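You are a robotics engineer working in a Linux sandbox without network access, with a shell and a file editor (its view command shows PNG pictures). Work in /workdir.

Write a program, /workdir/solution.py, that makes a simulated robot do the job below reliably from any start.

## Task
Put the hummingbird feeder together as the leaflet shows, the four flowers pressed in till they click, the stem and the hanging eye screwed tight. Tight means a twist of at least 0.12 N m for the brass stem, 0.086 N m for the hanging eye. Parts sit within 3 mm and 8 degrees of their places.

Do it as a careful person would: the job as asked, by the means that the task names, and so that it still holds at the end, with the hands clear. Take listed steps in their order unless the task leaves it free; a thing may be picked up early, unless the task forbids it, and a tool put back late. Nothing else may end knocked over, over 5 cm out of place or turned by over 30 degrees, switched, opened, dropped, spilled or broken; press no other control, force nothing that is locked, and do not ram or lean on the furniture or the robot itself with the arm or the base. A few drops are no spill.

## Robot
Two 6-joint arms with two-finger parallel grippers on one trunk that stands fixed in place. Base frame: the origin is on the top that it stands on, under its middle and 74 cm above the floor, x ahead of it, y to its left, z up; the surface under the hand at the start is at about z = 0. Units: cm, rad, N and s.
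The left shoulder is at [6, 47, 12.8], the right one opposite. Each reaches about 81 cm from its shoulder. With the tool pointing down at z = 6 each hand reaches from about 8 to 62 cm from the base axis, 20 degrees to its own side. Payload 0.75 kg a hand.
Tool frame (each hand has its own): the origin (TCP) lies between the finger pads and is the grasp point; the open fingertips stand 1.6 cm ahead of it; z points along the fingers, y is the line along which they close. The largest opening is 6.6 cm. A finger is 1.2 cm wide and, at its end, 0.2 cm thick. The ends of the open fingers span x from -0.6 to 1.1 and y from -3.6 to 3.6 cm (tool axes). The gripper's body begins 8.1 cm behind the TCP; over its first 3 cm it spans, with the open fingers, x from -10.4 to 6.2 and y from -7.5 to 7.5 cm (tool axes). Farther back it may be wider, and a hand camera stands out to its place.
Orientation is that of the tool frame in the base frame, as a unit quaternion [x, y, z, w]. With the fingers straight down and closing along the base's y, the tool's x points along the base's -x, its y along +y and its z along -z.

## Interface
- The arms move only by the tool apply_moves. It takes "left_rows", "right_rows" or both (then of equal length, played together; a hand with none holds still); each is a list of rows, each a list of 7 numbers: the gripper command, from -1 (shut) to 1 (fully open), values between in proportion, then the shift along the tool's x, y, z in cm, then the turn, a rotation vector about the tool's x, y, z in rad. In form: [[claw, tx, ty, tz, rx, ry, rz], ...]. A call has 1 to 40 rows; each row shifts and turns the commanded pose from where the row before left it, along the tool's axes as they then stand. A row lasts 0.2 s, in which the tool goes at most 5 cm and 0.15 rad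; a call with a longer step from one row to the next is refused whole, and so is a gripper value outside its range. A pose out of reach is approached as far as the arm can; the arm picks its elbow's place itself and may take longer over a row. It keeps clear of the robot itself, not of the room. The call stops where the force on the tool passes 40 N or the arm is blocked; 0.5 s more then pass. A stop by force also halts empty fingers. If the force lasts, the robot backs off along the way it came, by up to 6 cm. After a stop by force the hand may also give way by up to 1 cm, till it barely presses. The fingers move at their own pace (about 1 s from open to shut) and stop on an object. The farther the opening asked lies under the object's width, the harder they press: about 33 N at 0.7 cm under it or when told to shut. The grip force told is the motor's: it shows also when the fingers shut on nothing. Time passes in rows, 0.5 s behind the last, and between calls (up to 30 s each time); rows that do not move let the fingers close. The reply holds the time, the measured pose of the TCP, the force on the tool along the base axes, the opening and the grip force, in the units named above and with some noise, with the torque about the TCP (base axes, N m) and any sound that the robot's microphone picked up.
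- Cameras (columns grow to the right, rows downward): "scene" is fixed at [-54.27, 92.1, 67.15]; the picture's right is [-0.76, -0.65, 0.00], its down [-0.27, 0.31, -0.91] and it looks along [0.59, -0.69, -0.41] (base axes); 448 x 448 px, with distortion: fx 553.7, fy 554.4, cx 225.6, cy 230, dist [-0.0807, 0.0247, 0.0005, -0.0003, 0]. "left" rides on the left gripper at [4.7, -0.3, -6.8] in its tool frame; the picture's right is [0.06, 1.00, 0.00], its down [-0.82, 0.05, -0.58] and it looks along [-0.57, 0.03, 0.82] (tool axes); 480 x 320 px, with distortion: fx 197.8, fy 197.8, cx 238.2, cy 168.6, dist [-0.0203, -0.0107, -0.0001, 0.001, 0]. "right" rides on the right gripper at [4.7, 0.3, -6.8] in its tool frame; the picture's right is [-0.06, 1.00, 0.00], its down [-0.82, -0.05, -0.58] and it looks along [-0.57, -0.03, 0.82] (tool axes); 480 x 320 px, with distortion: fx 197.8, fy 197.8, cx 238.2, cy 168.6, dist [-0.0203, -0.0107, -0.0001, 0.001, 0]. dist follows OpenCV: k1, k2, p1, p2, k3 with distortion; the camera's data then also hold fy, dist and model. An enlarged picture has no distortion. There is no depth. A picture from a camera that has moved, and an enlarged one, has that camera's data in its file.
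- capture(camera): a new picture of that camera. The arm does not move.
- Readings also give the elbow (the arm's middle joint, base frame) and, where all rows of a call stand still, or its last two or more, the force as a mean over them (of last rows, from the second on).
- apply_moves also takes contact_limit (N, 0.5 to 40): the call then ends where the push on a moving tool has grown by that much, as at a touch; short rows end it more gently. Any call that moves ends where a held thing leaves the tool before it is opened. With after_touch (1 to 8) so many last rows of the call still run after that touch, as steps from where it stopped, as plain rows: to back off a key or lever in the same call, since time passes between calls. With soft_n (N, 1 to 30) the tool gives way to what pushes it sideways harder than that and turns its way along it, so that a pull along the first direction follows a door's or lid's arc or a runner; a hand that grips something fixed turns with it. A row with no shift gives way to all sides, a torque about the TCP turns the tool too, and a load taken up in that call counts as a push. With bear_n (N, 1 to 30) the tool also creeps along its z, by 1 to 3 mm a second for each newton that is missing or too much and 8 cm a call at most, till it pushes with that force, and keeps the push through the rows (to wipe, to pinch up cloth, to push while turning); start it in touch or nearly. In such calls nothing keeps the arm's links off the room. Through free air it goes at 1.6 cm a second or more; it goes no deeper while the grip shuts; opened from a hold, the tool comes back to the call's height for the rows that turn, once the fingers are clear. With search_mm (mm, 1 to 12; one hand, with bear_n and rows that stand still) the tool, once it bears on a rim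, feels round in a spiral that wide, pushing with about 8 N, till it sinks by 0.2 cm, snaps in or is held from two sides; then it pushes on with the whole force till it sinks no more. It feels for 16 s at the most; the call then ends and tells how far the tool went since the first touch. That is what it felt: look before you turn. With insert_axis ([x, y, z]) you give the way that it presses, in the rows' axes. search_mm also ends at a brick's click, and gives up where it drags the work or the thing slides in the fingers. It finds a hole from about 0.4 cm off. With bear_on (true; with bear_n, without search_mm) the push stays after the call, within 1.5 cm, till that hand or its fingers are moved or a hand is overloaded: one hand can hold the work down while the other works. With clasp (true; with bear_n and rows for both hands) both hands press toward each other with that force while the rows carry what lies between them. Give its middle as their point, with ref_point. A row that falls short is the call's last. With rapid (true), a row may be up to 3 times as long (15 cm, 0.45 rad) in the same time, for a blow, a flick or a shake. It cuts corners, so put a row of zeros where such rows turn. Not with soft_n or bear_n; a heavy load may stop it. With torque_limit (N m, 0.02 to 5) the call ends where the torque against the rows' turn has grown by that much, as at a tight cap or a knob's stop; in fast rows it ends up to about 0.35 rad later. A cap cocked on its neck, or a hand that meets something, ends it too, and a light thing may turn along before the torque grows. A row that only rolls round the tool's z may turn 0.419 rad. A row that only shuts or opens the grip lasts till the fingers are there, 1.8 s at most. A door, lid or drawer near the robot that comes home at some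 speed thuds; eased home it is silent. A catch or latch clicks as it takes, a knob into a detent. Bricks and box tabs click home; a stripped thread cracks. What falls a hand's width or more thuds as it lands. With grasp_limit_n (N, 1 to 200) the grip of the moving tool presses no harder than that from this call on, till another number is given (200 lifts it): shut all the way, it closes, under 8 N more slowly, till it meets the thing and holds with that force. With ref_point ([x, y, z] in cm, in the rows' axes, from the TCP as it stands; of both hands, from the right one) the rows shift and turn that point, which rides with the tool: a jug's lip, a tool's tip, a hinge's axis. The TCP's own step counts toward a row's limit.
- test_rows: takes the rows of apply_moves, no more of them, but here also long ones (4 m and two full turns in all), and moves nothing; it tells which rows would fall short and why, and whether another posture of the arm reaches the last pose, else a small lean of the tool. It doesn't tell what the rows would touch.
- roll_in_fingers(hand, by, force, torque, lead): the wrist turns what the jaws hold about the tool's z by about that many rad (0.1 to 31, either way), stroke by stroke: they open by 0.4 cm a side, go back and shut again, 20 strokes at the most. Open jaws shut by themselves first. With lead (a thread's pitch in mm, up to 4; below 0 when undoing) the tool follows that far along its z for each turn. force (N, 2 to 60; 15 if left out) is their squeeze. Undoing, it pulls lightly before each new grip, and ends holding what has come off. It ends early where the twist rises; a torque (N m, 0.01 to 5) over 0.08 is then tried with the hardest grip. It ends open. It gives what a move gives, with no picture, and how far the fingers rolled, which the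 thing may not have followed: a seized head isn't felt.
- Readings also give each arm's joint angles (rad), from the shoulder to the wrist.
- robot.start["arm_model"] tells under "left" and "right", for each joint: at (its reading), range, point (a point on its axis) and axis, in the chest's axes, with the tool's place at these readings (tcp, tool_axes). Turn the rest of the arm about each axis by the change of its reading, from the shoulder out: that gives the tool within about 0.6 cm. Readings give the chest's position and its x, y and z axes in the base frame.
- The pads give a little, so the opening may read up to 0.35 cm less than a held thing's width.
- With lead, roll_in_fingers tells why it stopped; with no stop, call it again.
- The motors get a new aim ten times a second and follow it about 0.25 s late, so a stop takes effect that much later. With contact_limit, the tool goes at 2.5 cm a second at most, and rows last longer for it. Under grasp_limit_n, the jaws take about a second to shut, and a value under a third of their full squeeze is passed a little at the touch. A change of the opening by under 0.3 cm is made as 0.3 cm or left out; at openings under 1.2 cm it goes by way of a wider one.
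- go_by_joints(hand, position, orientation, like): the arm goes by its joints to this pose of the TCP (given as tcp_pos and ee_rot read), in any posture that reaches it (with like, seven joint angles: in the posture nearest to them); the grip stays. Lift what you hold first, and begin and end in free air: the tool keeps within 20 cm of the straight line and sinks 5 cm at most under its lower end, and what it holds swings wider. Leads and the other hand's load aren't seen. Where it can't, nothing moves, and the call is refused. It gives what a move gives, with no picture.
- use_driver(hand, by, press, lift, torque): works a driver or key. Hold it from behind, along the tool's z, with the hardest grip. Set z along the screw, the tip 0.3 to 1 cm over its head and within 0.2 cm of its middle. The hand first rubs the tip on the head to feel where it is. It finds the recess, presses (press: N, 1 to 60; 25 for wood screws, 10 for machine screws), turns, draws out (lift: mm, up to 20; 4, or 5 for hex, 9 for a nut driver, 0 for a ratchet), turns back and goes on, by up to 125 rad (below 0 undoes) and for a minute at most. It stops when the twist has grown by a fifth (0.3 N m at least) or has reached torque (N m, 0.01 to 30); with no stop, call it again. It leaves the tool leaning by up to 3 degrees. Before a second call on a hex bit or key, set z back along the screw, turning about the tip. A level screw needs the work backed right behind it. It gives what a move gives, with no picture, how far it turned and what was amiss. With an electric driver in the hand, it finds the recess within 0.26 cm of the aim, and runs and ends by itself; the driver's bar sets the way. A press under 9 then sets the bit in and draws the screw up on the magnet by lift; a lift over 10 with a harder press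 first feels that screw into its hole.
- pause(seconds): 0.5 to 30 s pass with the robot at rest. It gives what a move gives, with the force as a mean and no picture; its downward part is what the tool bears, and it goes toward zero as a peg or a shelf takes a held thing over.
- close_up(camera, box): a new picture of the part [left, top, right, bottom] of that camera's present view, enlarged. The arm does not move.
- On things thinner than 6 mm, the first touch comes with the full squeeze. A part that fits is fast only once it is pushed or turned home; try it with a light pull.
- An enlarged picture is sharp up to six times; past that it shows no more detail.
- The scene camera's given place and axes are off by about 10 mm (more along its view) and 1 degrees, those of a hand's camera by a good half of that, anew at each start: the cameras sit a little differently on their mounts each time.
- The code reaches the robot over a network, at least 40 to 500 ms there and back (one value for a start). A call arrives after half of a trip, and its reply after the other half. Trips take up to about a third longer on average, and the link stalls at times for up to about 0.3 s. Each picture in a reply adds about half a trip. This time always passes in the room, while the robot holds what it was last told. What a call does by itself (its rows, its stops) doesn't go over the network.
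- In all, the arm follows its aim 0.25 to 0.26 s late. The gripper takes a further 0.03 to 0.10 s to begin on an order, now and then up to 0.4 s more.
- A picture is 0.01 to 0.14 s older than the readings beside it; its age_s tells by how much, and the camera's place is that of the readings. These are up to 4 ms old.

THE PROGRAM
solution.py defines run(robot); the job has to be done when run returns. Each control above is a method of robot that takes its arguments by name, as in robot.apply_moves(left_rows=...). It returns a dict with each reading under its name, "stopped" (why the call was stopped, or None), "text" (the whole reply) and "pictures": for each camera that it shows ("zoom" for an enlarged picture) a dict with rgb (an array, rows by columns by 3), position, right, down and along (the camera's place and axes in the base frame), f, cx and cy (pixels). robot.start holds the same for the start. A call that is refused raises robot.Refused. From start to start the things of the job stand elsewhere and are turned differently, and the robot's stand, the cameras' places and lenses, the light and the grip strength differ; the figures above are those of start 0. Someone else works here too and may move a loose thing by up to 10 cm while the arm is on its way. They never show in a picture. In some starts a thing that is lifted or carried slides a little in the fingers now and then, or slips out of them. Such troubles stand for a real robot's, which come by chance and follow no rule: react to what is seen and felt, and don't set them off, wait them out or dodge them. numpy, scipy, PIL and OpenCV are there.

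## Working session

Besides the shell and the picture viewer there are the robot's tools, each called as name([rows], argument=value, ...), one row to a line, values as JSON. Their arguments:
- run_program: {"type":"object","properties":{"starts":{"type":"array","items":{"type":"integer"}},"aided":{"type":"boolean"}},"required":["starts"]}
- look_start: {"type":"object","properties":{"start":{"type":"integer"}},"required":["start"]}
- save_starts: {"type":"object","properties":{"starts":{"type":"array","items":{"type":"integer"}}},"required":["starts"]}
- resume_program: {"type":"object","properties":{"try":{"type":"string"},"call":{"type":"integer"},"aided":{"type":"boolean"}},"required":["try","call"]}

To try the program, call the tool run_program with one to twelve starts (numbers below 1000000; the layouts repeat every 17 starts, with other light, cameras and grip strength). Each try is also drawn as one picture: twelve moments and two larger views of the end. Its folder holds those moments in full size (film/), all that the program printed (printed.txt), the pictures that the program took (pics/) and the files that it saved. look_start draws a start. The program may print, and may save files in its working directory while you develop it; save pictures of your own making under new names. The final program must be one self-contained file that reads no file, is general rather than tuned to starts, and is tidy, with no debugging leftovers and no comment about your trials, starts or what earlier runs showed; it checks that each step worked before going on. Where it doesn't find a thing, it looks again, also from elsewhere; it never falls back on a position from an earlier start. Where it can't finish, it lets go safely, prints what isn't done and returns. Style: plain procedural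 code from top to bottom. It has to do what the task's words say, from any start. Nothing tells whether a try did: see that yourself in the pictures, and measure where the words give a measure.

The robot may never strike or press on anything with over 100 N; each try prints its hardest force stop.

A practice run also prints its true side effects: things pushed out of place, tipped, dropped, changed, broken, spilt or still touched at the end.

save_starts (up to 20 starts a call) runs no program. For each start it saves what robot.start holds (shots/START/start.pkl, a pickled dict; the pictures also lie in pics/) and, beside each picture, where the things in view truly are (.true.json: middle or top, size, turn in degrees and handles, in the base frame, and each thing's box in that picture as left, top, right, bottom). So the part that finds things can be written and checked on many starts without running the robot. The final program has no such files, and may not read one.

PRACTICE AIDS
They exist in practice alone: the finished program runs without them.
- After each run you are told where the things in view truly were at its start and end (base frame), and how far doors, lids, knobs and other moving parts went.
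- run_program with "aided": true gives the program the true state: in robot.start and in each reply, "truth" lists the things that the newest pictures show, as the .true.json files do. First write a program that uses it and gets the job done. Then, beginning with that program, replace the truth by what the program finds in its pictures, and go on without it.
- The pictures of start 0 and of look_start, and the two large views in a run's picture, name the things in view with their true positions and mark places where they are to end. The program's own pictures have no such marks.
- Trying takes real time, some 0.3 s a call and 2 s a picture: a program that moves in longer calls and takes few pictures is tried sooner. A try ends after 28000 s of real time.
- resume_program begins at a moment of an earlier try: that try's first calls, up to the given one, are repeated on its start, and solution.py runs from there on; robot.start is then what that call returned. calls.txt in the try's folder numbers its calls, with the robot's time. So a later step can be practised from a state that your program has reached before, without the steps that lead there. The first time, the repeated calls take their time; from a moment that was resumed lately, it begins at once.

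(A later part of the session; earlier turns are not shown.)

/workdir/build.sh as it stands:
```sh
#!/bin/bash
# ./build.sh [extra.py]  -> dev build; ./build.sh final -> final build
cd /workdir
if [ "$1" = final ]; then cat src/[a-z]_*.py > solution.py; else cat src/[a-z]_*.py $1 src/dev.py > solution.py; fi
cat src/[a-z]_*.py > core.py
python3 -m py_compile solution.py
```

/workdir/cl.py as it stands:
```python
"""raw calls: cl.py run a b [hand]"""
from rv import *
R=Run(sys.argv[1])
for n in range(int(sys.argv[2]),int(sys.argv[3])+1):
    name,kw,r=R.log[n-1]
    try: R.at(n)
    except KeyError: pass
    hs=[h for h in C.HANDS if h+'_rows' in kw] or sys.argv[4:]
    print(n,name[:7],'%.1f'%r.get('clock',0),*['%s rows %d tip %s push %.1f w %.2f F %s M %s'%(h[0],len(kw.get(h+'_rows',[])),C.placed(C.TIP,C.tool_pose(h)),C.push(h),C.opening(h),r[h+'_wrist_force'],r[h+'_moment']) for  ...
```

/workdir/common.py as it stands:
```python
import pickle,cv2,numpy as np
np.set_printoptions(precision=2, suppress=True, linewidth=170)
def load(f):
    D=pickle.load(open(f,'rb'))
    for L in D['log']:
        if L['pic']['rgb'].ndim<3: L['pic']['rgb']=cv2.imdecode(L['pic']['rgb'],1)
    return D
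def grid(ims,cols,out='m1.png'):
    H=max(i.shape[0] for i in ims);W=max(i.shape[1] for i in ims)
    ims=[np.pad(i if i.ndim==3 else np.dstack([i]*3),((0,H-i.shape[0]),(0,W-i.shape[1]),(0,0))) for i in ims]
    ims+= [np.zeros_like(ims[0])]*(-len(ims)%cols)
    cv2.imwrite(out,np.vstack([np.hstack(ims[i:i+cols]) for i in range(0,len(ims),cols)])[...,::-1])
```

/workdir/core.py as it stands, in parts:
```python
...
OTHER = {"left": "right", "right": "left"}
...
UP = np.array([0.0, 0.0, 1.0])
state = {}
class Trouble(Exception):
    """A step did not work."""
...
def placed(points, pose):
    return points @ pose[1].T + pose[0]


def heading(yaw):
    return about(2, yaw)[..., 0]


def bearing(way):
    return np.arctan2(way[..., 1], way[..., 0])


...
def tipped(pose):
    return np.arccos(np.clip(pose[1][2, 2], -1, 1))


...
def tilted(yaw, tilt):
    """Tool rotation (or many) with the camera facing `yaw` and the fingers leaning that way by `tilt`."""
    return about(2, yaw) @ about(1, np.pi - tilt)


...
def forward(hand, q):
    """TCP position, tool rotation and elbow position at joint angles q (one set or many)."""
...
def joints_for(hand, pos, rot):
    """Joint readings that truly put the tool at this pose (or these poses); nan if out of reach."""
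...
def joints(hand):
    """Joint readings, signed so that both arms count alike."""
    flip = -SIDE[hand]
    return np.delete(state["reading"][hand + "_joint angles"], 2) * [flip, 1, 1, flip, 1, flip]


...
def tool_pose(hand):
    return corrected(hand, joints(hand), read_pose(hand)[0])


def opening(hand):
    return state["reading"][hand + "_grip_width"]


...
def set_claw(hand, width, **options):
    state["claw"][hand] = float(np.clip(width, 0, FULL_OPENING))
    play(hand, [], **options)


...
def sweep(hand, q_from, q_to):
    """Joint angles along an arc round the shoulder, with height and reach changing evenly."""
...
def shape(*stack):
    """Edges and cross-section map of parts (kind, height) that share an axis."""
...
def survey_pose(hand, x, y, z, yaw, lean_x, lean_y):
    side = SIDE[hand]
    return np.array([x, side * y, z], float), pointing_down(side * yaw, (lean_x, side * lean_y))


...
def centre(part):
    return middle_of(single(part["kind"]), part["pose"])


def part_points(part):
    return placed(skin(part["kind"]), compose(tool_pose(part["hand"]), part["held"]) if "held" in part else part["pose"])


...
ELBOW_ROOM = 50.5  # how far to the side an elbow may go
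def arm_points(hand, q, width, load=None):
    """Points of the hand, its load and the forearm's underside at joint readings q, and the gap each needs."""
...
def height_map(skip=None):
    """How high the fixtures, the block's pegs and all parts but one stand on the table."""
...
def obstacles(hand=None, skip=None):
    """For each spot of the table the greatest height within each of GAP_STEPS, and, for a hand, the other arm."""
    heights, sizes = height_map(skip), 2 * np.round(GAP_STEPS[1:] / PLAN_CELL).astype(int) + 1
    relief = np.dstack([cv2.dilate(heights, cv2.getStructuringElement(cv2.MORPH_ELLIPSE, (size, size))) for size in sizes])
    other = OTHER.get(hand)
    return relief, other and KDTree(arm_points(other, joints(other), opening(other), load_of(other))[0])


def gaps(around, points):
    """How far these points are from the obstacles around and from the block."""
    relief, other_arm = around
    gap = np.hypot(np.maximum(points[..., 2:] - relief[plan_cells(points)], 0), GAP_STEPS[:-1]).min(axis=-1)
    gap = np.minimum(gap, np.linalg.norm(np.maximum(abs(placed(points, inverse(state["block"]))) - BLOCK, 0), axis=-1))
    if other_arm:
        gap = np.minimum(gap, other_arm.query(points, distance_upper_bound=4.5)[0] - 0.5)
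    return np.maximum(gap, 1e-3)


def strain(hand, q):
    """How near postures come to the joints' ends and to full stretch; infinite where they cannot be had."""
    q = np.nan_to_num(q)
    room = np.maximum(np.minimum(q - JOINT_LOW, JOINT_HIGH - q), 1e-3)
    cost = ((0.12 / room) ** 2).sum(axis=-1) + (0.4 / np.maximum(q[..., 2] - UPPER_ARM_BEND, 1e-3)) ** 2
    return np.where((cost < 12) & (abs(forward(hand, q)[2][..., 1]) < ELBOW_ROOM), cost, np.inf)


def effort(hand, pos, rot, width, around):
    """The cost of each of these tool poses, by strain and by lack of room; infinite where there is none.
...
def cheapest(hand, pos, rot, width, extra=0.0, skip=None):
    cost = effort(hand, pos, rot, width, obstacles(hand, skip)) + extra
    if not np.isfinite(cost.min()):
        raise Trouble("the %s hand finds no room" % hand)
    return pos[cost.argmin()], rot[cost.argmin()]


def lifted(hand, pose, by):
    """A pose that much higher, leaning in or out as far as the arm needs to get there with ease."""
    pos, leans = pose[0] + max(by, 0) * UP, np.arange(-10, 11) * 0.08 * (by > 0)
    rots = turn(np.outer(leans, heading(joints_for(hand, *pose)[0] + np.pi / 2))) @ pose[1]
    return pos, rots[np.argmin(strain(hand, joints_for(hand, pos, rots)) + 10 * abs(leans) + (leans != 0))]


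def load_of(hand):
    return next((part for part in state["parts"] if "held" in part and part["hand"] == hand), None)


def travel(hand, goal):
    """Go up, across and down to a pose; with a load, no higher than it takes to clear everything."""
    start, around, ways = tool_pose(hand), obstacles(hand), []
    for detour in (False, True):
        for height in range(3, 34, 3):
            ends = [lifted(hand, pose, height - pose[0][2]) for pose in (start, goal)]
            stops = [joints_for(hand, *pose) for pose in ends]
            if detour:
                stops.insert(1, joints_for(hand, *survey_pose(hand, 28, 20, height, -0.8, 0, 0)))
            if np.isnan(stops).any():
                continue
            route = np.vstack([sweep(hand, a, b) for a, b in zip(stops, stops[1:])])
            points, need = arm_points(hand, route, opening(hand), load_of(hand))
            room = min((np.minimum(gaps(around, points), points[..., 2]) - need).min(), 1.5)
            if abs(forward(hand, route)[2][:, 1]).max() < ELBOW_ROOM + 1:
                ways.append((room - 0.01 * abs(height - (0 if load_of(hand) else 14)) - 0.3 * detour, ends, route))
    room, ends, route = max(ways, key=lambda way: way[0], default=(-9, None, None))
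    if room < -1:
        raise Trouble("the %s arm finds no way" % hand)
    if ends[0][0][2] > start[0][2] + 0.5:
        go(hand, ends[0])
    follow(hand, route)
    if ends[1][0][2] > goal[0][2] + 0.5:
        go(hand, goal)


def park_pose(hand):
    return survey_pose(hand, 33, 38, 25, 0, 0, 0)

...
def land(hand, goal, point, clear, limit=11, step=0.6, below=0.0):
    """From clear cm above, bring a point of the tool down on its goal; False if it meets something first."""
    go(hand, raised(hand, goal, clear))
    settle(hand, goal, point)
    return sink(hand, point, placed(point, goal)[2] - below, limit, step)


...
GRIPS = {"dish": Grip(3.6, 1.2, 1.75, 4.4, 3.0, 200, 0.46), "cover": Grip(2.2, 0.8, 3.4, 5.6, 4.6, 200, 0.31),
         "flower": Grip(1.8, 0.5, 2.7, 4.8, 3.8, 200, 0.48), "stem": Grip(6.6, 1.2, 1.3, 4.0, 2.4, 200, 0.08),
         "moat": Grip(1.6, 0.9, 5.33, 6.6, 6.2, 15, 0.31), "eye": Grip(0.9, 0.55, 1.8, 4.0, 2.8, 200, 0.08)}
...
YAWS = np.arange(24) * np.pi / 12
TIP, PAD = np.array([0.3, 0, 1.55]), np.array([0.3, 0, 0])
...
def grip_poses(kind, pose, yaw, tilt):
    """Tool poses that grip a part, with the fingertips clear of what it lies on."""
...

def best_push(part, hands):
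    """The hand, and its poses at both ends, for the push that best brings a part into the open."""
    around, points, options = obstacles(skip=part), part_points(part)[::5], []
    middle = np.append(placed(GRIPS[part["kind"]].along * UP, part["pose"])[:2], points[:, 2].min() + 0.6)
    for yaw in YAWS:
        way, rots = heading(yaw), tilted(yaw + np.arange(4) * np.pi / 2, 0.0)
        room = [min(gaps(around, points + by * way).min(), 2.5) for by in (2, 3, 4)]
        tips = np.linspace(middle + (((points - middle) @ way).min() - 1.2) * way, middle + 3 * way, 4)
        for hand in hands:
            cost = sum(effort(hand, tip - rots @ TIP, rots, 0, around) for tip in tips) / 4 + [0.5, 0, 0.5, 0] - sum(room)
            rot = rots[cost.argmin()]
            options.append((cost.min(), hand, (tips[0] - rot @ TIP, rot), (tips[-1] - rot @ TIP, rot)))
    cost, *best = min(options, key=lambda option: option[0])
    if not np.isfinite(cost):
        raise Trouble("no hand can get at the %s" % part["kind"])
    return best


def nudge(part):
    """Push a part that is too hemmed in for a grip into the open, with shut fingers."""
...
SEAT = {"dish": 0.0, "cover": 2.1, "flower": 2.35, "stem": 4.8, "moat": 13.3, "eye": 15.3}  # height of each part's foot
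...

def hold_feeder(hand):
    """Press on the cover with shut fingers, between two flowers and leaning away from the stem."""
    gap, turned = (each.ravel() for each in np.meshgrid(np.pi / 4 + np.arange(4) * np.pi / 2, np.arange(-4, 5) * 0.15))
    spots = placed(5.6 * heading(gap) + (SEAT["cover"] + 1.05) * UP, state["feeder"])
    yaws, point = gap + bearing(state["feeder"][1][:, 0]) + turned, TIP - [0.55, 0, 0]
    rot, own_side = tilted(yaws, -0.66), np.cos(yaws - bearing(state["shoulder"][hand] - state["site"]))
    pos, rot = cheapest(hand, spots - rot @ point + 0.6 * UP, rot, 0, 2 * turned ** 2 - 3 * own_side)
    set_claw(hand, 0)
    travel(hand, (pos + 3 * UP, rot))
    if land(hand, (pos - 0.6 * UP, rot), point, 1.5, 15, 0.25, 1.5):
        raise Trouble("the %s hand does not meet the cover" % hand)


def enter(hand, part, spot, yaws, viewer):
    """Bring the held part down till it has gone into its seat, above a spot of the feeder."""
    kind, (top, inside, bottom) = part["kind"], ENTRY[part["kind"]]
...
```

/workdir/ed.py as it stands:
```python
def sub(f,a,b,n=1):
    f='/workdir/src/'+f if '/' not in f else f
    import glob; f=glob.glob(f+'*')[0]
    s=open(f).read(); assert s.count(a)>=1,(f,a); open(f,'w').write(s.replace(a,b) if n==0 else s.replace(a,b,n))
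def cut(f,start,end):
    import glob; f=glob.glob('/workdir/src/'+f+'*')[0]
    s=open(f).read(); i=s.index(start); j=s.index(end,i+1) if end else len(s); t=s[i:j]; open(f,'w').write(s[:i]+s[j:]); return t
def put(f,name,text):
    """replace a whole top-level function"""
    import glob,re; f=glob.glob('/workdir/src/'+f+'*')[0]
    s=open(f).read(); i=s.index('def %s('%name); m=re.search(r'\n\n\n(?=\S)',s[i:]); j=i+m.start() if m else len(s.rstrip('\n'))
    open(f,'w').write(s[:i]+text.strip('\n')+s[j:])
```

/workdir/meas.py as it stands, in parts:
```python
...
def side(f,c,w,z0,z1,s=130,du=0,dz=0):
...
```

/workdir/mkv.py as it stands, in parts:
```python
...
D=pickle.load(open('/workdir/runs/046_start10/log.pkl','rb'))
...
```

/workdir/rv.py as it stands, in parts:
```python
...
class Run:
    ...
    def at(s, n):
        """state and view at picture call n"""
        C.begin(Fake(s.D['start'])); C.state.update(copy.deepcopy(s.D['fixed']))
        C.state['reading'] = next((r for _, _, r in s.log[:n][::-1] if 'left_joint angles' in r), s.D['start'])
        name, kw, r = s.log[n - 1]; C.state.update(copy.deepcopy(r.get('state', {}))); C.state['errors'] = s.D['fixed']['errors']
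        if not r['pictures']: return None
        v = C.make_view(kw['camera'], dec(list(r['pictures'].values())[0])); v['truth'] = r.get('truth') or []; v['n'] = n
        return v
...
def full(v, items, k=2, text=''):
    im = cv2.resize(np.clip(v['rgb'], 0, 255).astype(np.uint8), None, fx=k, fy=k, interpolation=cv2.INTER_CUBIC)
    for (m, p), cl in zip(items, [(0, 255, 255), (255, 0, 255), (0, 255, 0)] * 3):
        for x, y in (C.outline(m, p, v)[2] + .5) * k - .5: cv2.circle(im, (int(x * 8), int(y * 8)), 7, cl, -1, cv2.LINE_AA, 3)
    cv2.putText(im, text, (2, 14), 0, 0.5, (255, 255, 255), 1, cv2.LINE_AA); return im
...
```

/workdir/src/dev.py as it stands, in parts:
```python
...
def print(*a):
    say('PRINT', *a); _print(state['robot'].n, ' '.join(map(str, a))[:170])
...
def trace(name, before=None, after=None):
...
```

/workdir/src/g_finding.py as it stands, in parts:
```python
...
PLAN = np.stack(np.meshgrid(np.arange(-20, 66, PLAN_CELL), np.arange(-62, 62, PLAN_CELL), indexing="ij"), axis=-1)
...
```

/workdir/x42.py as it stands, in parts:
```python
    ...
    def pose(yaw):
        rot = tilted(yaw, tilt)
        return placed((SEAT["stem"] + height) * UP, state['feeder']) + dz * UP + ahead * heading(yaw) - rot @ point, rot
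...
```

```bash
cd /workdir && ./build.sh && cat rv.py | head -40; cat > q8.py <<'E'
from rv import *
R=Run('046_start10'); R.at(486)
for p in C.state['parts']: print(p['kind'], C.centre(p), round(np.degrees(C.tipped(p['pose']))))
p=[p for p in C.state['parts'] if p['kind']=='flower' and abs(C.centre(p)[0]-44.8)<1][0]
t=[t for t in R.log[485][2]['truth'] if 'flower' in t['name']]; print([(x['centre'],x['tilt']) for x in t])
print([e for e in R.D['events'] if 480<e[0]<490] if hasattr(R,'D') else '')
for hand in C.HANDS:
    for tilt in (-0.3,0,0.3,0.6):
        pos,rot=C.grip_poses('flower',p['pose'],C.YAWS,np.full(24,tilt))
        print(hand,tilt,C.strain(hand,C.joints_for(hand,pos,rot)).round(0))
        print('      ',C.effort(hand,pos,rot,3.8,C.obstacles(skip=p)).round(0))
E
python3 q8.py
```

```text
"""view fits of a full run: python3 rv.py run n1 n2 ..."""
from off import *
from common import grid
import copy
class Run:
    def __init__(s, name):
        s.name = name; s.D = pickle.load(open(glob.glob('runs/%s/log.pkl' % name)[0], 'rb')); s.log = s.D['log']
    def at(s, n):
        """state and view at picture call n"""
        C.begin(Fake(s.D['start'])); C.state.update(copy.deepcopy(s.D['fixed']))
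        C.state['reading'] = next((r for _, _, r in s.log[:n][::-1] if 'left_joint angles' in r), s.D['start'])
        name, kw, r = s.log[n - 1]; C.state.update(copy.deepcopy(r.get('state', {}))); C.state['errors'] = s.D['fixed']['errors']
        if not r['pictures']: return None
        v = C.make_view(kw['camera'], dec(list(r['pictures'].values())[0])); v['truth'] = r.get('truth') or []; v['n'] = n
        return v
    def events(s, n): return [e for e in s.D['events'] if e[0] == n]
def full(v, items, k=2, text=''):
    im = cv2.resize(np.clip(v['rgb'], 0, 255).astype(np.uint8), None, fx=k, fy=k, interpolation=cv2.INTER_CUBIC)
    for (m, p), cl in zip(items, [(0, 255, 255), (255, 0, 255), (0, 255, 0)] * 3):
        for x, y in (C.outline(m, p, v)[2] + .5) * k - .5: cv2.circle(im, (int(x * 8), int(y * 8)), 7, cl, -1, cv2.LINE_AA, 3)
    cv2.putText(im, text, (2, 14), 0, 0.5, (255, 255, 255), 1, cv2.LINE_AA); return im
def items_of(R, n):
    out = []
    for _, name, pose, kind in R.events(n):
        if name in ('sight_held', 'sight_loose', 'sight_standing', 'sight_across'): out.append((C.single(kind), pose))
        if name == 'sight_feeder': out.append((C.shape(*[(k, round(p['seat'][0][2], 1)) for k in ('cover', 'dish', 'stem', 'moat') for p in C.fitted(k)]), pose))
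    return out
if __name__ == '__main__':
    ims = []; crop = False
    for a in sys.argv[1:]:
        if a == '-c': crop = True
        elif '_' in a: R = Run(a)
        else:
            v = R.at(int(a)); it = items_of(R, int(a))
            ims.append(draw(v, it[:1], 400, text=a) if crop else full(v, it, 1.5, R.name + ' ' + a))
    grid(ims, 4 if crop else 2)
cover [11.95  9.24  3.45] 0
dish [11.95  9.24  2.95] 0
flower [14.03  5.02  3.45] 0
moat [43.39  6.59  1.02] 1
stem [ 31.39 -15.64   7.31] 0
flower [ 44.62 -10.49   1.1 ] 0
flower [ 9.87 13.45  3.45] 0
flower [51.21 15.97  1.11] 180
eye [  4.52 -19.78   2.18] 2
[([9.7, 13.4, 3.4], 0), ([51.3, 16.1, 0.9], 52), ([44.6, -6.8, 0.9], 52), ([-34.8, 136.8, -73.1], 52)]
[]
left -0.3 [inf inf inf inf inf inf inf inf inf inf inf inf inf inf inf inf inf inf inf inf inf inf inf inf]
       [inf inf inf inf inf inf inf inf inf inf inf inf inf inf inf inf inf inf inf inf inf inf inf inf]
left 0 [inf inf inf inf inf inf inf inf inf inf inf inf inf inf inf inf inf inf inf inf inf inf inf inf]
       [inf inf inf inf inf inf inf inf inf inf inf inf inf inf inf inf inf inf inf inf inf inf inf inf]
left 0.3 [inf inf inf inf inf inf inf inf inf inf inf inf inf inf inf inf inf inf inf inf inf inf inf inf]
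       [inf inf inf inf inf inf inf inf inf inf inf inf inf inf inf inf inf inf inf inf inf inf inf inf]
left 0.6 [inf inf inf inf inf inf inf inf inf inf inf inf inf inf inf inf inf inf inf  1.  1.  1.  2. inf]
       [inf inf inf inf inf inf inf inf inf inf inf inf inf inf inf inf inf inf inf  5.  2.  2.  3. inf]
right -0.3 [ 1.  2.  5.  9.  4.  2.  1.  1.  0.  0.  0.  0.  0.  0.  1. inf  1.  0.  0.  0.  0.  0.  0.  1.]
       [inf inf inf inf inf inf inf inf  3.  1.  1.  1.  2. inf inf inf  5. inf inf inf inf inf inf inf]
right 0 [ 0.  0.  0.  0.  0.  0.  0.  0.  0.  0.  0.  0.  0.  0.  1. inf inf  0.  0.  0.  0.  0.  0.  0.]
       [inf inf inf inf inf inf inf inf inf  4.  3.  5.  4.  5.  4. inf inf inf inf inf inf inf inf inf]
right 0.3 [ 0.  0.  0.  0.  0.  0.  0.  0.  0.  0.  0.  1.  1.  2.  4. inf inf  2.  1.  1.  0.  0.  0.  0.]
       [ 4.  5.  4.  2. inf inf inf inf inf inf inf inf inf inf inf inf inf inf inf inf  3.  2.  4.  5.]
right 0.6 [ 0.  0.  2. inf  1.  0.  0.  0.  0.  0.  1. inf inf inf inf inf inf inf inf  5.  1.  0.  0.  0.]
       [ 1.  2.  3. inf  2. inf inf inf inf inf inf inf inf inf inf inf inf inf inf  8.  2.  1.  2.  2.]
```

```bash
cd /workdir && python3 cl.py 046_start10 476 487 | cut -c1-150; python3 - <<'E'
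from rv import *
R=Run('046_start10')
for n in range(364,490):
    t=[(x['centre'],x['tilt']) for x in R.log[n-1][2].get('truth') or [] if 'flower' in x['name'] and 40<x['centre'][0]<48]
    if t and R.log[n-1][2]['pictures']: print(n,t,end='; ')
v=R.at(485); a=np.clip(v['rgb'],0,255).astype(np.uint8)
h=C.height_map(); m=cv2.applyColorMap(np.uint8(np.clip(h,0,25)*10),cv2.COLORMAP_JET)[...,::-1]; m[h<0]=255
print(C.PLAN[0,0],C.PLAN[-1,-1],h.shape)
cv2.imwrite('m1.png',np.hstack([cv2.resize(a,(900,600)),cv2.resize(m,(int(600*h.shape[1]/h.shape[0]),600))])[...,::-1])
E
cat src/g_finding.py
```

```text
476 apply_m 966.5 l rows 1 tip [ 9.85 13.51  4.59] push 6.6 w 0.00 F [-1.3, 0.0, 5.8] M [-0.27, -0.13, -0.07] 
477 apply_m 967.6 l rows 1 tip [ 9.85 13.51  4.6 ] push 6.5 w 0.00 F [0.4, -2.2, 6.9] M [0.29, 0.03, -0.02] 
478 apply_m 968.7 l rows 1 tip [ 9.85 13.51  4.6 ] push 2.3 w 0.00 F [0.5, -0.3, 1.5] M [-0.25, 0.0, 0.07] 
479 apply_m 970.5 l rows 4 tip [ 9.85 13.83  8.24] push -8.4 w 0.00 F [0.6, 0.8, -9.5] M [-0.38, 0.01, 0.07] 
480 apply_m 973.0 l rows 5 tip [ 9.73 13.94 13.43] push -6.9 w 0.00 F [1.1, 1.2, -8.1] M [-0.39, 0.03, 0.05] 
481 apply_m 978.6 l rows 23 tip [32.32 38.17 23.46] push -6.4 w 0.00 F [-2.4, -0.7, -8.8] M [-0.05, -0.42, 0.04] 
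482 apply_m 979.9 r rows 1 tip [ 32.13 -38.6   24.32] push -0.5 w 4.76 F [-2.2, -1.0, -2.9] M [0.12, -0.32, -0.01] 
483 apply_m 989.1 r rows 40 tip [ 44.7  -10.68  15.14] push -4.4 w 4.76 F [-13.0, -14.6, -6.4] M [0.32, -0.1, 0.04] 
484 apply_m 991.7 r rows 8 tip [ 44.65 -10.18   6.22] push 4.9 w 4.76 F [2.9, 1.6, 5.3] M [-0.21, 0.28, -0.1] 
485 capture 0.0 
486 close_u 0.0 
487 apply_m 1000.0 r rows 6 tip [ 44.31 -10.48  13.22] push -6.7 w 4.76 F [0.5, -0.6, -7.4] M [0.22, -0.27, 0.06] 
371 [([44.3, -10.6, 1.1], 0)]; 374 [([44.3, -10.6, 1.1], 0)]; 376 [([44.3, -10.6, 1.1], 0)]; 378 [([44.3, -10.6, 1.1], 0)]; 380 [([44.3, -10.6, 1.1], 0)]; 382 [([44.3, -10.6, 1.1], 0)]; 385 [([44.3, -10.6, 1.1], 0)]; 387 [([44.3, -10.6, 1.1], 0)]; 389 [([44.3, -10.6, 1.1], 0)]; 391 [([44.3, -10.6, 1.1], 0)]; 393 [([44.3, -10.6, 1.1], 0)]; 396 [([44.3, -10.6, 1.1], 0)]; 399 [([44.3, -10.6, 1.1], 0)]; 401 [([44.3, -10.6, 1.1], 0)]; 403 [([44.3, -10.6, 1.1], 0)]; 405 [([44.3, -10.6, 1.1], 0)]; 407 [([44.3, -10.6, 1.1], 0)]; 410 [([44.3, -10.6, 1.1], 0)]; 412 [([44.3, -10.6, 1.1], 0)]; 414 [([44.3, -10.6, 1.1], 0)]; 416 [([44.3, -10.6, 1.1], 0)]; 418 [([44.3, -10.6, 1.1], 0)]; 424 [([44.3, -10.6, 1.1], 0)]; 425 [([44.3, -10.6, 1.1], 0)]; 427 [([44.3, -10.6, 1.1], 0)]; 428 [([44.3, -10.6, 1.1], 0)]; 437 [([44.3, -10.6, 1.1], 0)]; 438 [([44.3, -10.6, 1.1], 0)]; 443 [([44.3, -10.6, 1.1], 0)]; 444 [([44.3, -10.6, 1.1], 0)]; 465 [([44.3, -10.6, 1.1], 0)]; 466 [([44.3, -10.6, 1.1], 0)]; 485 [([44.6, -6.8, 0.9], 52)]; 486 [([44.6, -6.8, 0.9], 52)]; [-20. -62.] [65.75 61.75] (344, 496)


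# ---------------------------------------------------------------- finding things

PLAN_CELL = 0.25
PLAN = np.stack(np.meshgrid(np.arange(-20, 66, PLAN_CELL), np.arange(-62, 62, PLAN_CELL), indexing="ij"), axis=-1)
BLOCK = np.array([5.0, 10.5, 1.6])  # half width, half length, height
SOCKETS = np.array([[-2.6, y] for y in (-7.5, -2.5, 2.5, 7.5)])
# How far each part's axis may be tipped when it lies at rest.
PROPPED = 1.5
REST_TILTS = {"dish": [0], "cover": [0], "flower": [0, np.pi, 0.92, PROPPED], "stem": [0, 1.66], "moat": [0, np.pi, 1.47],
              "eye": [0, 1.81, PROPPED]}
LIKELY, CERTAIN = 0.8, 1.2  # scores of recognise
NEEDED = {"cover": 1, "dish": 1, "moat": 1, "stem": 1, "flower": 4, "eye": 1}


def plan_cells(points):
    cells = np.round((points[..., :2] - PLAN[0, 0]) / PLAN_CELL).astype(int)
    return tuple(np.moveaxis(np.clip(cells, 0, np.subtract(PLAN.shape[:2], 1)), -1, 0))


def blurred(image, width):
    return cv2.GaussianBlur(np.float32(image), (0, 0), width / PLAN_CELL)


def plan_view(views, floors=0.0):
    """The tints of the table from straight above, as the median of the views; those of wood where none sees it."""
    points = np.dstack([PLAN, np.full(PLAN.shape[:2], 1.2) + floors]).reshape(-1, 3)
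    layers = []
    for view in views:
        pixels = project(view, points)
        seen = in_sight(view, points, pixels) & (unit(points - camera(view)[0])[:, 2] < -0.45)
        layer = cv2.remap(np.float32(np.dstack(against_wood(view))), np.float32(pixels.reshape(PLAN.shape)), None, cv2.INTER_LINEAR)
        layers.append(np.where(seen.reshape(*PLAN.shape[:2], 1), layer, np.inf))
    count = np.isfinite(layers).sum(axis=0)
    middle = np.take_along_axis(np.sort(layers, axis=0), np.array([np.maximum(count - 1, 0) // 2, count // 2]), axis=0)
    return np.moveaxis(np.where(count > 0, middle.mean(axis=0), 0), -1, 0), count[..., 0]


def shade(plan):
    """How much darker than their surroundings the spots of the plan are."""
    return cv2.medianBlur(np.uint8(np.clip(plan[2] * 50 + 180, 0, 255)), 25) / 50 - 3.6 - plan[2]


def filled_hull(mask):
    """The convex hull of a mask's largest patch."""
    borders = cv2.findContours(np.uint8(mask), cv2.RETR_EXTERNAL, cv2.CHAIN_APPROX_SIMPLE)[0]
    hull = np.zeros(mask.shape, np.uint8)
    if borders:
        cv2.fillConvexPoly(hull, cv2.convexHull(max(borders, key=cv2.contourArea)), 1)
    return hull > 0


def grown(mask, by):
    return distance_transform_edt(~mask, sampling=PLAN_CELL) <= by


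def find_table(plan, count):
    """The open table top, and the heights of what stands fixed there: walls, the robot's feet and leaning pole, the leaflet."""
    maps = surfaces(*plan)
    bases = np.min([np.linalg.norm(PLAN - spot[:2], axis=2) for spot in state["shoulder"].values()], axis=0)
    pole = np.linalg.norm(np.maximum(abs(PLAN + [10, 0]) - [10, 0], 0), axis=2)
    feet = np.select([abs(PLAN[..., 1]) > 57, pole < 2.5, pole < 5, bases < 7, bases < 10.5], [90, 21.5 - 3 * PLAN[..., 0], 11, 18, 2.5])
    top = filled_hull(~grown((maps["wood"] < 0) | (count == 0), 0.5))
    rim = grown(~top | (PLAN[..., 0] > PLAN[-2, 0, 0]), 1.5)
    paper = grown(~grown((maps["pale"] < 0) | (plan[2] < -0.6), 0.3), 0.8) & top & (PLAN[..., 0] > 20)
    patches = cv2.connectedComponents(np.uint8(paper))[1]
    leaflet = filled_hull(np.isin(patches, patches[paper & rim]))
    depth = np.cumsum(grown(leaflet, 0.5), axis=0) * PLAN_CELL
    return ~grown(~top | (feet > 0) | (depth > 0), 0.5), np.maximum(np.minimum(2.1 * depth, 28), feet)


def find_block(plan):
    """The pose of the drying block, by its row of sockets and its outline."""
    dark = np.minimum(blurred(shade(plan), 0.25) - blurred(abs(shade(plan)), 1.2), 0.3) * state["table"]
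    edges = np.minimum(np.hypot(*np.gradient(blurred(plan[2], 0.2))), 0.1)
    rim = np.vstack([np.linspace(-BLOCK[:2], BLOCK[:2] * way, 20) for way in ([1, -1], [-1, 1])])
    spots, best = PLAN[dark > 0.05], (-np.inf, None)
    for rot in about(2, np.arange(0, 2 * np.pi, 0.02)):
        middles = spots - rot[:2, :2] @ SOCKETS[1]
        score = dark[plan_cells(middles[:, None] + SOCKETS @ rot[:2, :2].T)].sum(axis=1)
        score += 5 * edges[plan_cells(middles[:, None] + np.vstack([rim, -rim]) @ rot[:2, :2].T)].mean(axis=1)
        if score.max() > best[0]:
            best = score.max(), (np.append(middles[score.argmax()], 0), rot)
    return best[1]


def on_block(points, margin=0.0):
    pos, rot = state["block"]
    return np.all(abs((points[..., :2] - pos[:2]) @ rot[:2, :2]) < BLOCK[:2] + margin, axis=-1)


def likely_spots(plan, kind):
    """Where on the table the plan has this kind of part's colour, the best first."""
    maps = surfaces(*plan)
    match = np.clip(maps[COLOUR[kind]] / 0.1 + 0.5, 0, 1)
    if COLOUR[kind] == "brass":
        match = np.maximum(match, np.clip(shade(plan) / 0.4 - 0.4, 0, 1)) * (np.maximum(maps["green"], maps["red"]) < 0)
    match = blurred(match * state["table"], 0.55 * RADIUS[kind])
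    size = 2 * int(RADIUS[kind] / PLAN_CELL) + 1
    peaks = (match == cv2.dilate(match, np.ones((size, size)))) & (match > 0.2)
    return [np.append(spot, 0) for spot in PLAN[peaks][np.argsort(-match[peaks])]]


def resting(kind, spot, rot, floor):
    """The pose of a part turned by rot that lies on a floor with its middle over spot."""
    middle = rot @ UP * LENGTH[kind] / 2
    return np.append(spot[:2] - middle[:2], floor - (skin(kind) @ rot[2]).min()), rot


def floor_map(spots=PLAN, margin=0.0):
    """The height of what a part on each spot lies on: the table, the block or the cover's plate."""
    floors = BLOCK[2] * on_block(spots, margin)
    for part in state["parts"]:
        if part["kind"] == "cover" and "held" not in part:
            distance = np.linalg.norm(spots[..., :2] - part["pose"][0][:2], axis=-1)
            floors = np.where((distance > 1.5) & (distance < 8 + margin), part["pose"][0][2] + PORTS[0, 2], floors)
    return floors


def floors_at(spot):
    """The heights of what a part near this spot may lie on."""
    return sorted({float(floor_map(spot, margin)) for margin in (-1.5, 1.0)})


def recognise(kind, spot, views, within):
    """Score and pose of the way of lying near a spot that explains the pictures best."""
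    found = []
    for floor in floors_at(spot):
        for tilt in REST_TILTS[kind]:
            level = abs(np.sin(tilt)) < 0.1
            rots = about(2, np.arange(0, 0.1 if level else 2 * np.pi, 0.2)) @ about(0, tilt)
            poses = [resting(kind, spot, rot, floor) for rot in rots]
            if level or kind == "flower" or tilt == PROPPED:
                step = 0.2 if level else 0.42 if kind == "flower" else 0.8
                poses = [each for pose in poses for each in spun(pose, kind, step)]
            give = (0.25, [0.03, 0.03, 0.2]) if level else (0.6, 0.2)
            pose, share = locate(single(kind), poses, views, within, [1, 1, give[0]], give[1])
            match = np.mean([search(single(kind), [pose], view, 0)[0][0] for view in views])
            found.append((share + match - min(3 * (tipped(pose) - tilt) ** 2, 0.15), pose))
            if found[-1][0] > CERTAIN and level:
                return found[-1]
    return max(found, key=lambda each: each[0])


def best_views(views, spot, radius, count):
    """The views that show a spot whole and from nearest by."""
    points = circle(radius, 1.5, 12) + spot
    worth = [in_sight(view, points, project(view, points)).mean() ** 4 / np.linalg.norm(spot - camera(view)[0]) for view in views]
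    return [views[i] for i in np.argsort(worth)[::-1][:count]]


def centre(part):
    return middle_of(single(part["kind"]), part["pose"])


def part_points(part):
    return placed(skin(part["kind"]), compose(tool_pose(part["hand"]), part["held"]) if "held" in part else part["pose"])


def surroundings(part, margin):
    return np.vstack([part_points(part)[::5] + way for way in circle(margin, 0, 6)])


def grounded(kind, pose):
    """A pose as it was seen, set down on what the part lies on."""
    lowest = placed(skin(kind), pose)[:, 2].min()
    return shifted(pose, UP * min((floor - lowest for floor in floors_at(middle_of(single(kind), pose))), key=abs))


def unclaimed(spot, parts):
    """Whether none of these parts stands on a spot."""
    return all(np.linalg.norm((centre(part) - spot)[:2]) > min(RADIUS[part["kind"]], 3) + 0.6 for part in parts)


def spot_parts(kind, views, plan, others):
    """The parts of a kind that the views show, apart from the others, the surest first."""
    found = []
    for spot in [spot for spot in likely_spots(plan, kind) if unclaimed(spot, others)][:7]:
        score, pose = recognise(kind, spot, best_views(views, spot, RADIUS[kind] + 1, 4), 1.5 + 0.1 * RADIUS[kind])
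        found.append({"kind": kind, "pose": grounded(kind, pose), "score": score})
        if sum(part["score"] > 1.0 for part in found) >= NEEDED[kind]:
            break
    found.sort(key=lambda part: -part["score"])
    return [part for i, part in enumerate(found) if part["score"] > LIKELY - 0.2 and unclaimed(centre(part), found[:i])]


def take_stock(views):
    """Note the table, the block and all parts."""
    plan, count = plan_view(views)
    state["table"], state["fixtures"] = find_table(plan, count)
    state["block"], state["parts"] = find_block(plan), []
    for kind, needed in NEEDED.items():
        state["parts"] += spot_parts(kind, views, plan, state["parts"])[:needed]
```

View /workdir/m1.png

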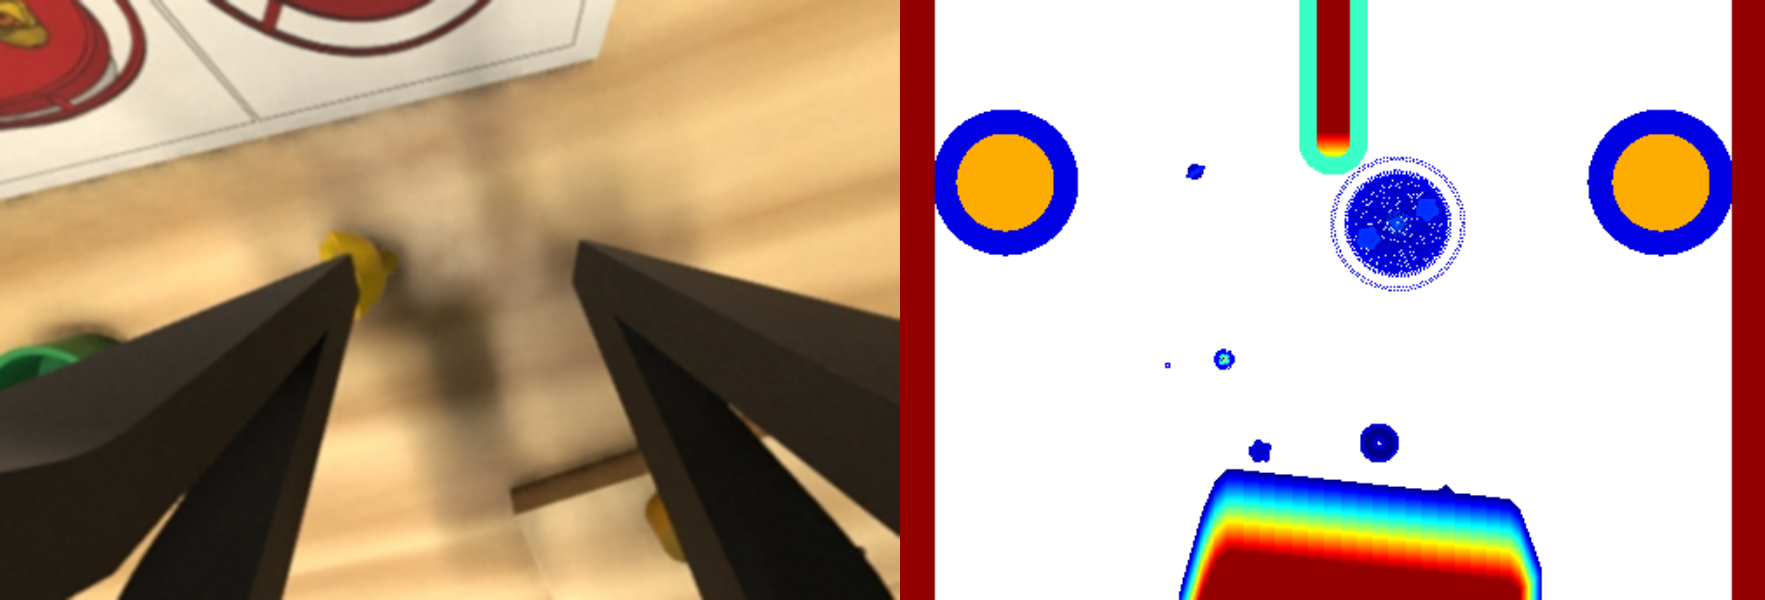

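```bash
cd /workdir && grep -c nudge runs/03[2-5]*/trace.txt runs/046*/trace.txt | grep -v ':0'; cat > q9.py <<'E'
from rv import *
import re
def plan(hand, goal):
    start, around = C.tool_pose(hand), C.obstacles(hand); out=[]
    for detour in (False,):
        for height in range(6, 34, 3):
            ends = [C.lifted(hand, pose, height - pose[0][2]) for pose in (start, goal)]
            stops = [C.joints_for(hand, *pose) for pose in ends]
            if np.isnan(stops).any(): out.append('--'); continue
            route = C.sweep(hand, *stops)
            points, need = C.arm_points(hand, route, 0, None)
            room = min((np.minimum(C.gaps(around, points), points[..., 2]) - need).min(), 1.5)
            dr = around[1].query(points)[0].min()
            legs = np.linspace(stops[1], C.joints_for(hand,*goal), 12)
            d = around[1].query(C.arm_points(hand, legs, 0)[0])[0].min()
            out.append('%d:%.1f/%.1f/%.1f' % (height, room, dr, d))
    print('   ', ' '.join(out)); raise StopIteration
C.travel = plan; C.set_claw = lambda *a, **k: None
for run in sys.argv[1:]:
    R = Run(run)
    for l in open('runs/%s/trace.txt' % run):
        if 'hold_feeder' in l:
            n = int(l.split()[0]); R.at(n); hand = [p for p in C.state['parts'] if 'held' in p or p['kind'] in('stem','eye') and 'hand' in p][-1]['hand']
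            held = [p for p in C.state['parts'] if 'held' in p]
            if held: hand = held[0]['hand']
            print(run, n, hand, end='')
            try: C.hold_feeder(C.OTHER[hand])
            except StopIteration: pass
E
python3 q9.py 046_start8 046_start4 046_start5 046_start6 046_start9 046_start12 046_start13
```

```text
runs/035_start14/trace.txt:1
runs/046_start10/trace.txt:5
046_start8 423 right    6:-1.3/0.1/2.4 9:-1.3/0.3/2.3 12:-1.3/0.1/0.5 15:-1.3/0.1/0.2 18:-1.3/0.2/0.3 21:-1.0/0.2/0.3 24:-1.1/0.1/0.1 27:-1.2/0.2/0.0 30:-0.8/1.0/0.2 33:0.3/1.3/0.1
046_start8 529 right    6:1.5/4.3/4.3 9:1.5/4.0/4.0 12:1.5/3.4/3.4 15:0.7/2.5/2.4 18:1.2/3.0/2.2 21:1.1/2.3/1.9 24:0.7/1.5/1.5 27:0.6/1.4/0.8 30:1.5/3.4/0.4 33:1.5/4.3/0.3
046_start8 1026 right    6:1.0/5.7/5.7 9:1.0/5.3/5.3 12:1.3/3.8/3.8 15:0.8/2.6/2.6 18:0.1/1.9/2.0 21:-0.9/0.9/0.9 24:-1.0/0.5/0.5 27:-0.7/0.8/0.8 30:-0.1/1.3/0.4 33:1.1/2.2/0.2
046_start4 485 right    6:1.5/3.3/3.3 9:1.1/2.9/2.9 12:0.1/1.9/1.9 15:-0.2/1.6/1.5 18:0.7/2.0/1.3 21:0.1/1.2/1.1 24:0.2/1.1/0.5 27:1.1/1.9/0.3 30:1.5/3.0/0.2 33:1.5/2.9/0.1
046_start4 894 right    6:1.0/5.6/5.6 9:1.0/5.2/5.2 12:1.1/3.8/3.8 15:0.7/2.5/2.5 18:0.2/2.0/2.0 21:-0.7/1.1/1.1 24:-0.7/0.9/0.9 27:-0.3/1.0/1.0 30:0.5/1.8/0.7 33:1.5/2.6/0.5
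046_start5 441 right    6:1.2/3.0/3.0 9:0.8/2.6/2.6 12:0.7/2.5/2.5 15:0.6/2.4/2.3 18:0.7/2.1/2.1 21:0.8/1.9/1.6 24:1.2/2.0/1.2 27:1.2/2.7/0.8 30:1.5/2.6/0.4 33:1.5/2.5/0.2
046_start5 778 right    6:1.1/5.5/5.5 9:1.1/5.2/5.2 12:1.1/3.9/3.9 15:1.1/2.9/2.9 18:-1.3/0.5/0.6 21:-1.3/0.5/0.5 24:-1.1/0.6/0.6 27:-0.9/0.2/0.3 30:-0.7/0.4/0.3 33:-0.1/1.0/0.2
046_start6 446 right    6:1.4/3.2/3.2 9:1.1/2.9/2.9 12:0.2/2.0/2.0 15:-0.1/1.7/1.7 18:0.8/2.1/1.5 21:0.2/1.3/1.2 24:0.3/1.2/0.7 27:1.2/2.0/0.2 30:1.5/3.0/0.2 33:1.5/2.8/0.2
046_start6 786 right    6:1.2/5.6/5.6 9:1.2/5.1/5.1 12:1.2/3.8/3.8 15:0.9/2.7/2.7 18:-0.1/1.7/1.7 21:-0.8/1.0/1.0 24:-1.1/0.6/0.6 27:-0.6/0.7/0.6 30:0.1/1.3/0.9 33:1.1/2.2/0.4
046_start9 493 right    6:1.5/3.7/3.7 9:1.5/3.3/3.3 12:0.4/2.2/2.2 15:-0.3/1.5/1.4 18:0.8/2.1/1.2 21:0.2/1.3/1.1 24:-0.1/1.0/0.7 27:0.7/1.5/0.3 30:1.5/3.4/0.3 33:1.5/3.4/0.2
046_start9 863 right    6:1.2/5.7/5.7 9:1.2/5.3/5.3 12:1.2/4.0/4.0 15:1.0/2.8/2.8 18:-0.2/1.6/1.6 21:-0.6/1.2/1.2 24:-1.0/0.6/0.5 27:-0.6/0.7/0.5 30:0.0/1.2/0.7 33:1.1/2.2/0.5
046_start12 517 right    6:1.5/3.3/3.3 9:1.1/2.9/2.9 12:0.7/2.5/2.5 15:0.6/2.4/2.3 18:0.7/2.1/2.1 21:0.7/1.9/1.7 24:0.9/1.7/1.2 27:1.3/2.4/0.7 30:1.5/2.6/0.4 33:1.5/2.5/0.5
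046_start12 896 right    6:1.2/5.5/5.5 9:1.2/5.1/5.1 12:1.2/3.9/3.9 15:1.0/2.8/2.9 18:-0.9/0.9/0.9 21:-0.9/0.9/0.9 24:-1.0/0.3/0.4 27:-0.7/0.6/0.3 30:-0.7/0.5/0.1 33:0.6/1.6/0.6
046_start13 392 right    6:1.3/3.1/3.1 9:0.9/2.7/2.7 12:0.5/2.3/2.3 15:0.3/2.1/2.0 18:0.8/2.2/1.8 21:0.6/1.6/1.5 24:0.7/1.6/1.0 27:1.5/2.3/0.6 30:1.5/3.0/0.2 33:1.5/2.9/0.0
046_start13 769 right    6:1.2/5.6/5.6 9:1.2/5.2/5.2 12:1.2/3.9/3.9 15:1.1/2.9/2.9 18:-0.7/1.1/1.1 21:-0.9/0.9/0.9 24:-1.2/0.1/0.1 27:-0.9/0.6/0.2 30:-0.5/0.7/0.3 33:0.5/1.6/0.7
```

```bash
cd /workdir && python3 - <<'E'
from ed import *
put('h','travel','''def travel(hand, goal):
    """Go up, across and down to a pose; with a load, no higher than it takes to clear everything."""
    start, around, ways = tool_pose(hand), obstacles(hand), []
    for detour in (False, True):
        for height in range(3, 34, 3):
            ends = [lifted(hand, pose, height - pose[0][2]) for pose in (start, goal)]
            stops = [joints_for(hand, *pose) for pose in ends]
            if detour:
                stops.insert(1, joints_for(hand, *survey_pose(hand, 28, 20, height, -0.8, 0, 0)))
            if np.isnan(stops).any():
                continue
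            route = np.vstack([sweep(hand, a, b) for a, b in zip(stops, stops[1:])])
            points, need = arm_points(hand, route, opening(hand), load_of(hand))
            room = min((np.minimum(gaps(around, points), points[..., 2]) - need).min(), 1.5)
            up_and_down = np.linspace([joints(hand), joints_for(hand, *goal)], [stops[0], stops[-1]], 14)[1:]
            points, need = arm_points(hand, up_and_down.reshape(-1, 6), opening(hand), load_of(hand))
            room = min(room, (gaps_to_arm(around[1], points) - need).min())
            if abs(forward(hand, route)[2][:, 1]).max() < ELBOW_ROOM + 1:
                ways.append((room - 0.01 * abs(height - (0 if load_of(hand) else 14)) - 0.3 * detour, ends, route))
    room, ends, route = max(ways, key=lambda way: way[0], default=(-9, None, None))
    if room < -1:
        raise Trouble("the %s arm finds no way" % hand)
    if ends[0][0][2] > start[0][2] + 0.5:
        go(hand, ends[0])
    follow(hand, route)
    if ends[1][0][2] > goal[0][2] + 0.5:
        go(hand, goal)
''')
sub('h','''        gap = np.minimum(gap, other_arm.query(points, distance_upper_bound=4.5)[0] - 0.5)
''','''        gap = np.minimum(gap, gaps_to_arm(other_arm, points))
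''')
sub('h','''def gaps(around, points):''','''def gaps_to_arm(arm, points):
    return arm.query(points, distance_upper_bound=4.5)[0] - 0.5


def gaps(around, points):''')
put('j','hold_feeder','''def hold_feeder(hand):
    """Press on the cover with shut fingers, between two flowers and leaning away from the stem. The hand comes in from the side."""
    gap, turned = (each.ravel() for each in np.meshgrid(np.pi / 4 + np.arange(4) * np.pi / 2, np.arange(-4, 5) * 0.15))
    spots = placed(5.6 * heading(gap) + (SEAT["cover"] + 1.05) * UP, state["feeder"])
    yaws, point = gap + bearing(state["feeder"][1][:, 0]) + turned, TIP - [0.55, 0, 0]
    rot, own_side = tilted(yaws, -0.66), np.cos(yaws - bearing(state["shoulder"][hand] - state["site"]))
    pos, outside = spots - rot @ point + 0.6 * UP, 3 * UP + 6 * heading(yaws)
    extra = 2 * turned ** 2 - 3 * own_side + 0.3 * effort(hand, pos + outside, rot, 0, obstacles(hand))
    pos, rot = cheapest(hand, pos, rot, 0, extra)
    set_claw(hand, 0)
    travel(hand, (pos + 3 * UP + 6 * heading(bearing(rot[:, 0])), rot))
    go(hand, (pos + 3 * UP, rot))
    if land(hand, (pos - 0.6 * UP, rot), point, 1.5, 15, 0.25, 1.5):
        raise Trouble("the %s hand does not meet the cover" % hand)
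''')
put('i','best_push','''def best_push(part, hands):
    """The hand, and its poses at both ends, for the push that best brings a part into the open."""
    around, points, options = obstacles(skip=part), part_points(part)[::5], []
    middle = np.append(placed(GRIPS[part["kind"]].along * UP, part["pose"])[:2], points[:, 2].min() + 0.6)
    turned, tilts = (each.ravel() for each in np.meshgrid(np.arange(4) * np.pi / 2, [-0.4, 0, 0.3, 0.6]))
    extra = 0.5 * np.cos(turned) ** 2 + 2 * tilts ** 2 + 6 * np.maximum(-tilts * np.cos(turned), 0)
    for yaw in YAWS:
        way, rots = heading(yaw), tilted(yaw + turned, tilts)
        room = [min(gaps(around, points + by * way).min(), 2.5) for by in (2, 3, 4)]
        tips = np.linspace(middle + (((points - middle) @ way).min() - 1.2) * way, middle + 3 * way, 4)
        for hand in hands:
            cost = sum(effort(hand, tip - rots @ TIP, rots, 0, around) for tip in tips) / 4 + extra - sum(room)
            rot = rots[cost.argmin()]
            options.append((cost.min(), hand, (tips[0] - rot @ TIP, rot), (tips[-1] - rot @ TIP, rot)))
    cost, *best = min(options, key=lambda option: option[0])
    if not np.isfinite(cost):
        raise Trouble("no hand can get at the %s" % part["kind"])
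    return best
''')
E
./build.sh; cat > q9.py <<'E'
from rv import *
C.set_claw = lambda *a, **k: None
def follow(hand, route):
    around = C.obstacles(hand); points, need = C.arm_points(hand, route, 0, None)
    p = C.forward(hand, route)[0]
    print(' end', p[-1], 'n', len(route), 'room %.1f arm %.1f' % ((C.gaps(around, points) - need).min(), around[1].query(points)[0].min()), end='')
def go(hand, goal): print(' go', goal[0], 'yaw %.2f arm %.1f' % (C.bearing(goal[1][:,0]), C.obstacles(hand)[1].query(C.arm_points(hand, C.joints_for(hand, *goal)[None], 0)[0])[0].min()), end='')
C.follow, C.go, C.land = follow, go, lambda *a: False
for run in sys.argv[1:]:
    R = Run(run)
    for l in open('runs/%s/trace.txt' % run):
        if 'hold_feeder' in l:
            n = int(l.split()[0]); R.at(n); hand = [p for p in C.state['parts'] if 'held' in p or p['kind'] in('stem','eye') and 'hand' in p][-1]['hand']
            held = [p for p in C.state['parts'] if 'held' in p]
            if held: hand = held[0]['hand']
            print(run, n, hand, end='')
            try: C.hold_feeder(C.OTHER[hand])
            except C.Trouble as e: print(e)
            print()
E
python3 q9.py 046_start8 046_start4 046_start5 046_start6 046_start9 046_start12 046_start13 035_start{0,14,15,1,3,11}
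```

```text
046_start8 423 rightthe left arm finds no way

046_start8 529 rightthe left arm finds no way

046_start8 1026 right end [24.37  1.02 12.16] n 37 room -0.8 arm 1.6 go [23.9   1.22  8.13] yaw -1.91 arm 2.4 go [25.91  6.87  8.13] yaw -1.91 arm 5.7
046_start4 485 rightthe left arm finds no way

046_start4 894 right end [21.01 -1.09 11.56] n 39 room -0.8 arm 1.2 go [21.13 -1.23  8.13] yaw -1.93 arm 2.3 go [23.23  4.39  8.13] yaw -1.93 arm 5.6
046_start5 441 rightthe left arm finds no way

046_start5 778 rightthe left arm finds no way

046_start6 446 rightthe left arm finds no way

046_start6 786 rightthe left arm finds no way

046_start9 493 rightthe left arm finds no way

046_start9 863 rightthe left arm finds no way

046_start12 517 rightthe left arm finds no way

046_start12 896 rightthe left arm finds no way

046_start13 392 rightthe left arm finds no way

046_start13 769 rightthe left arm finds no way

035_start0 692 rightthe left arm finds no way

035_start0 1090 right end [20.11  0.26 12.26] n 40 room -0.8 arm 1.0 go [20.48 -0.27  8.13] yaw -1.90 arm 2.2 go [22.41  5.42  8.13] yaw -1.90 arm 5.5
035_start14 582 rightthe left arm finds no way

035_start14 935 rightthe left arm finds no way

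035_start15 470 rightthe left arm finds no way

035_start15 877 leftthe right arm finds no way

035_start1 450 rightthe left arm finds no way

035_start1 783 rightthe left arm finds no way

035_start3 397 rightthe left arm finds no way

035_start3 701 rightthe left arm finds no way

035_start11 498 rightthe left arm finds no way

035_start11 882 rightthe left arm finds no way

035_start11 1019 right end [20.86 -1.57 11.99] n 40 room -0.8 arm 1.3 go [21.17 -1.56  8.13] yaw -1.86 arm 2.2 go [22.89  4.19  8.13] yaw -1.86 arm 5.6
```

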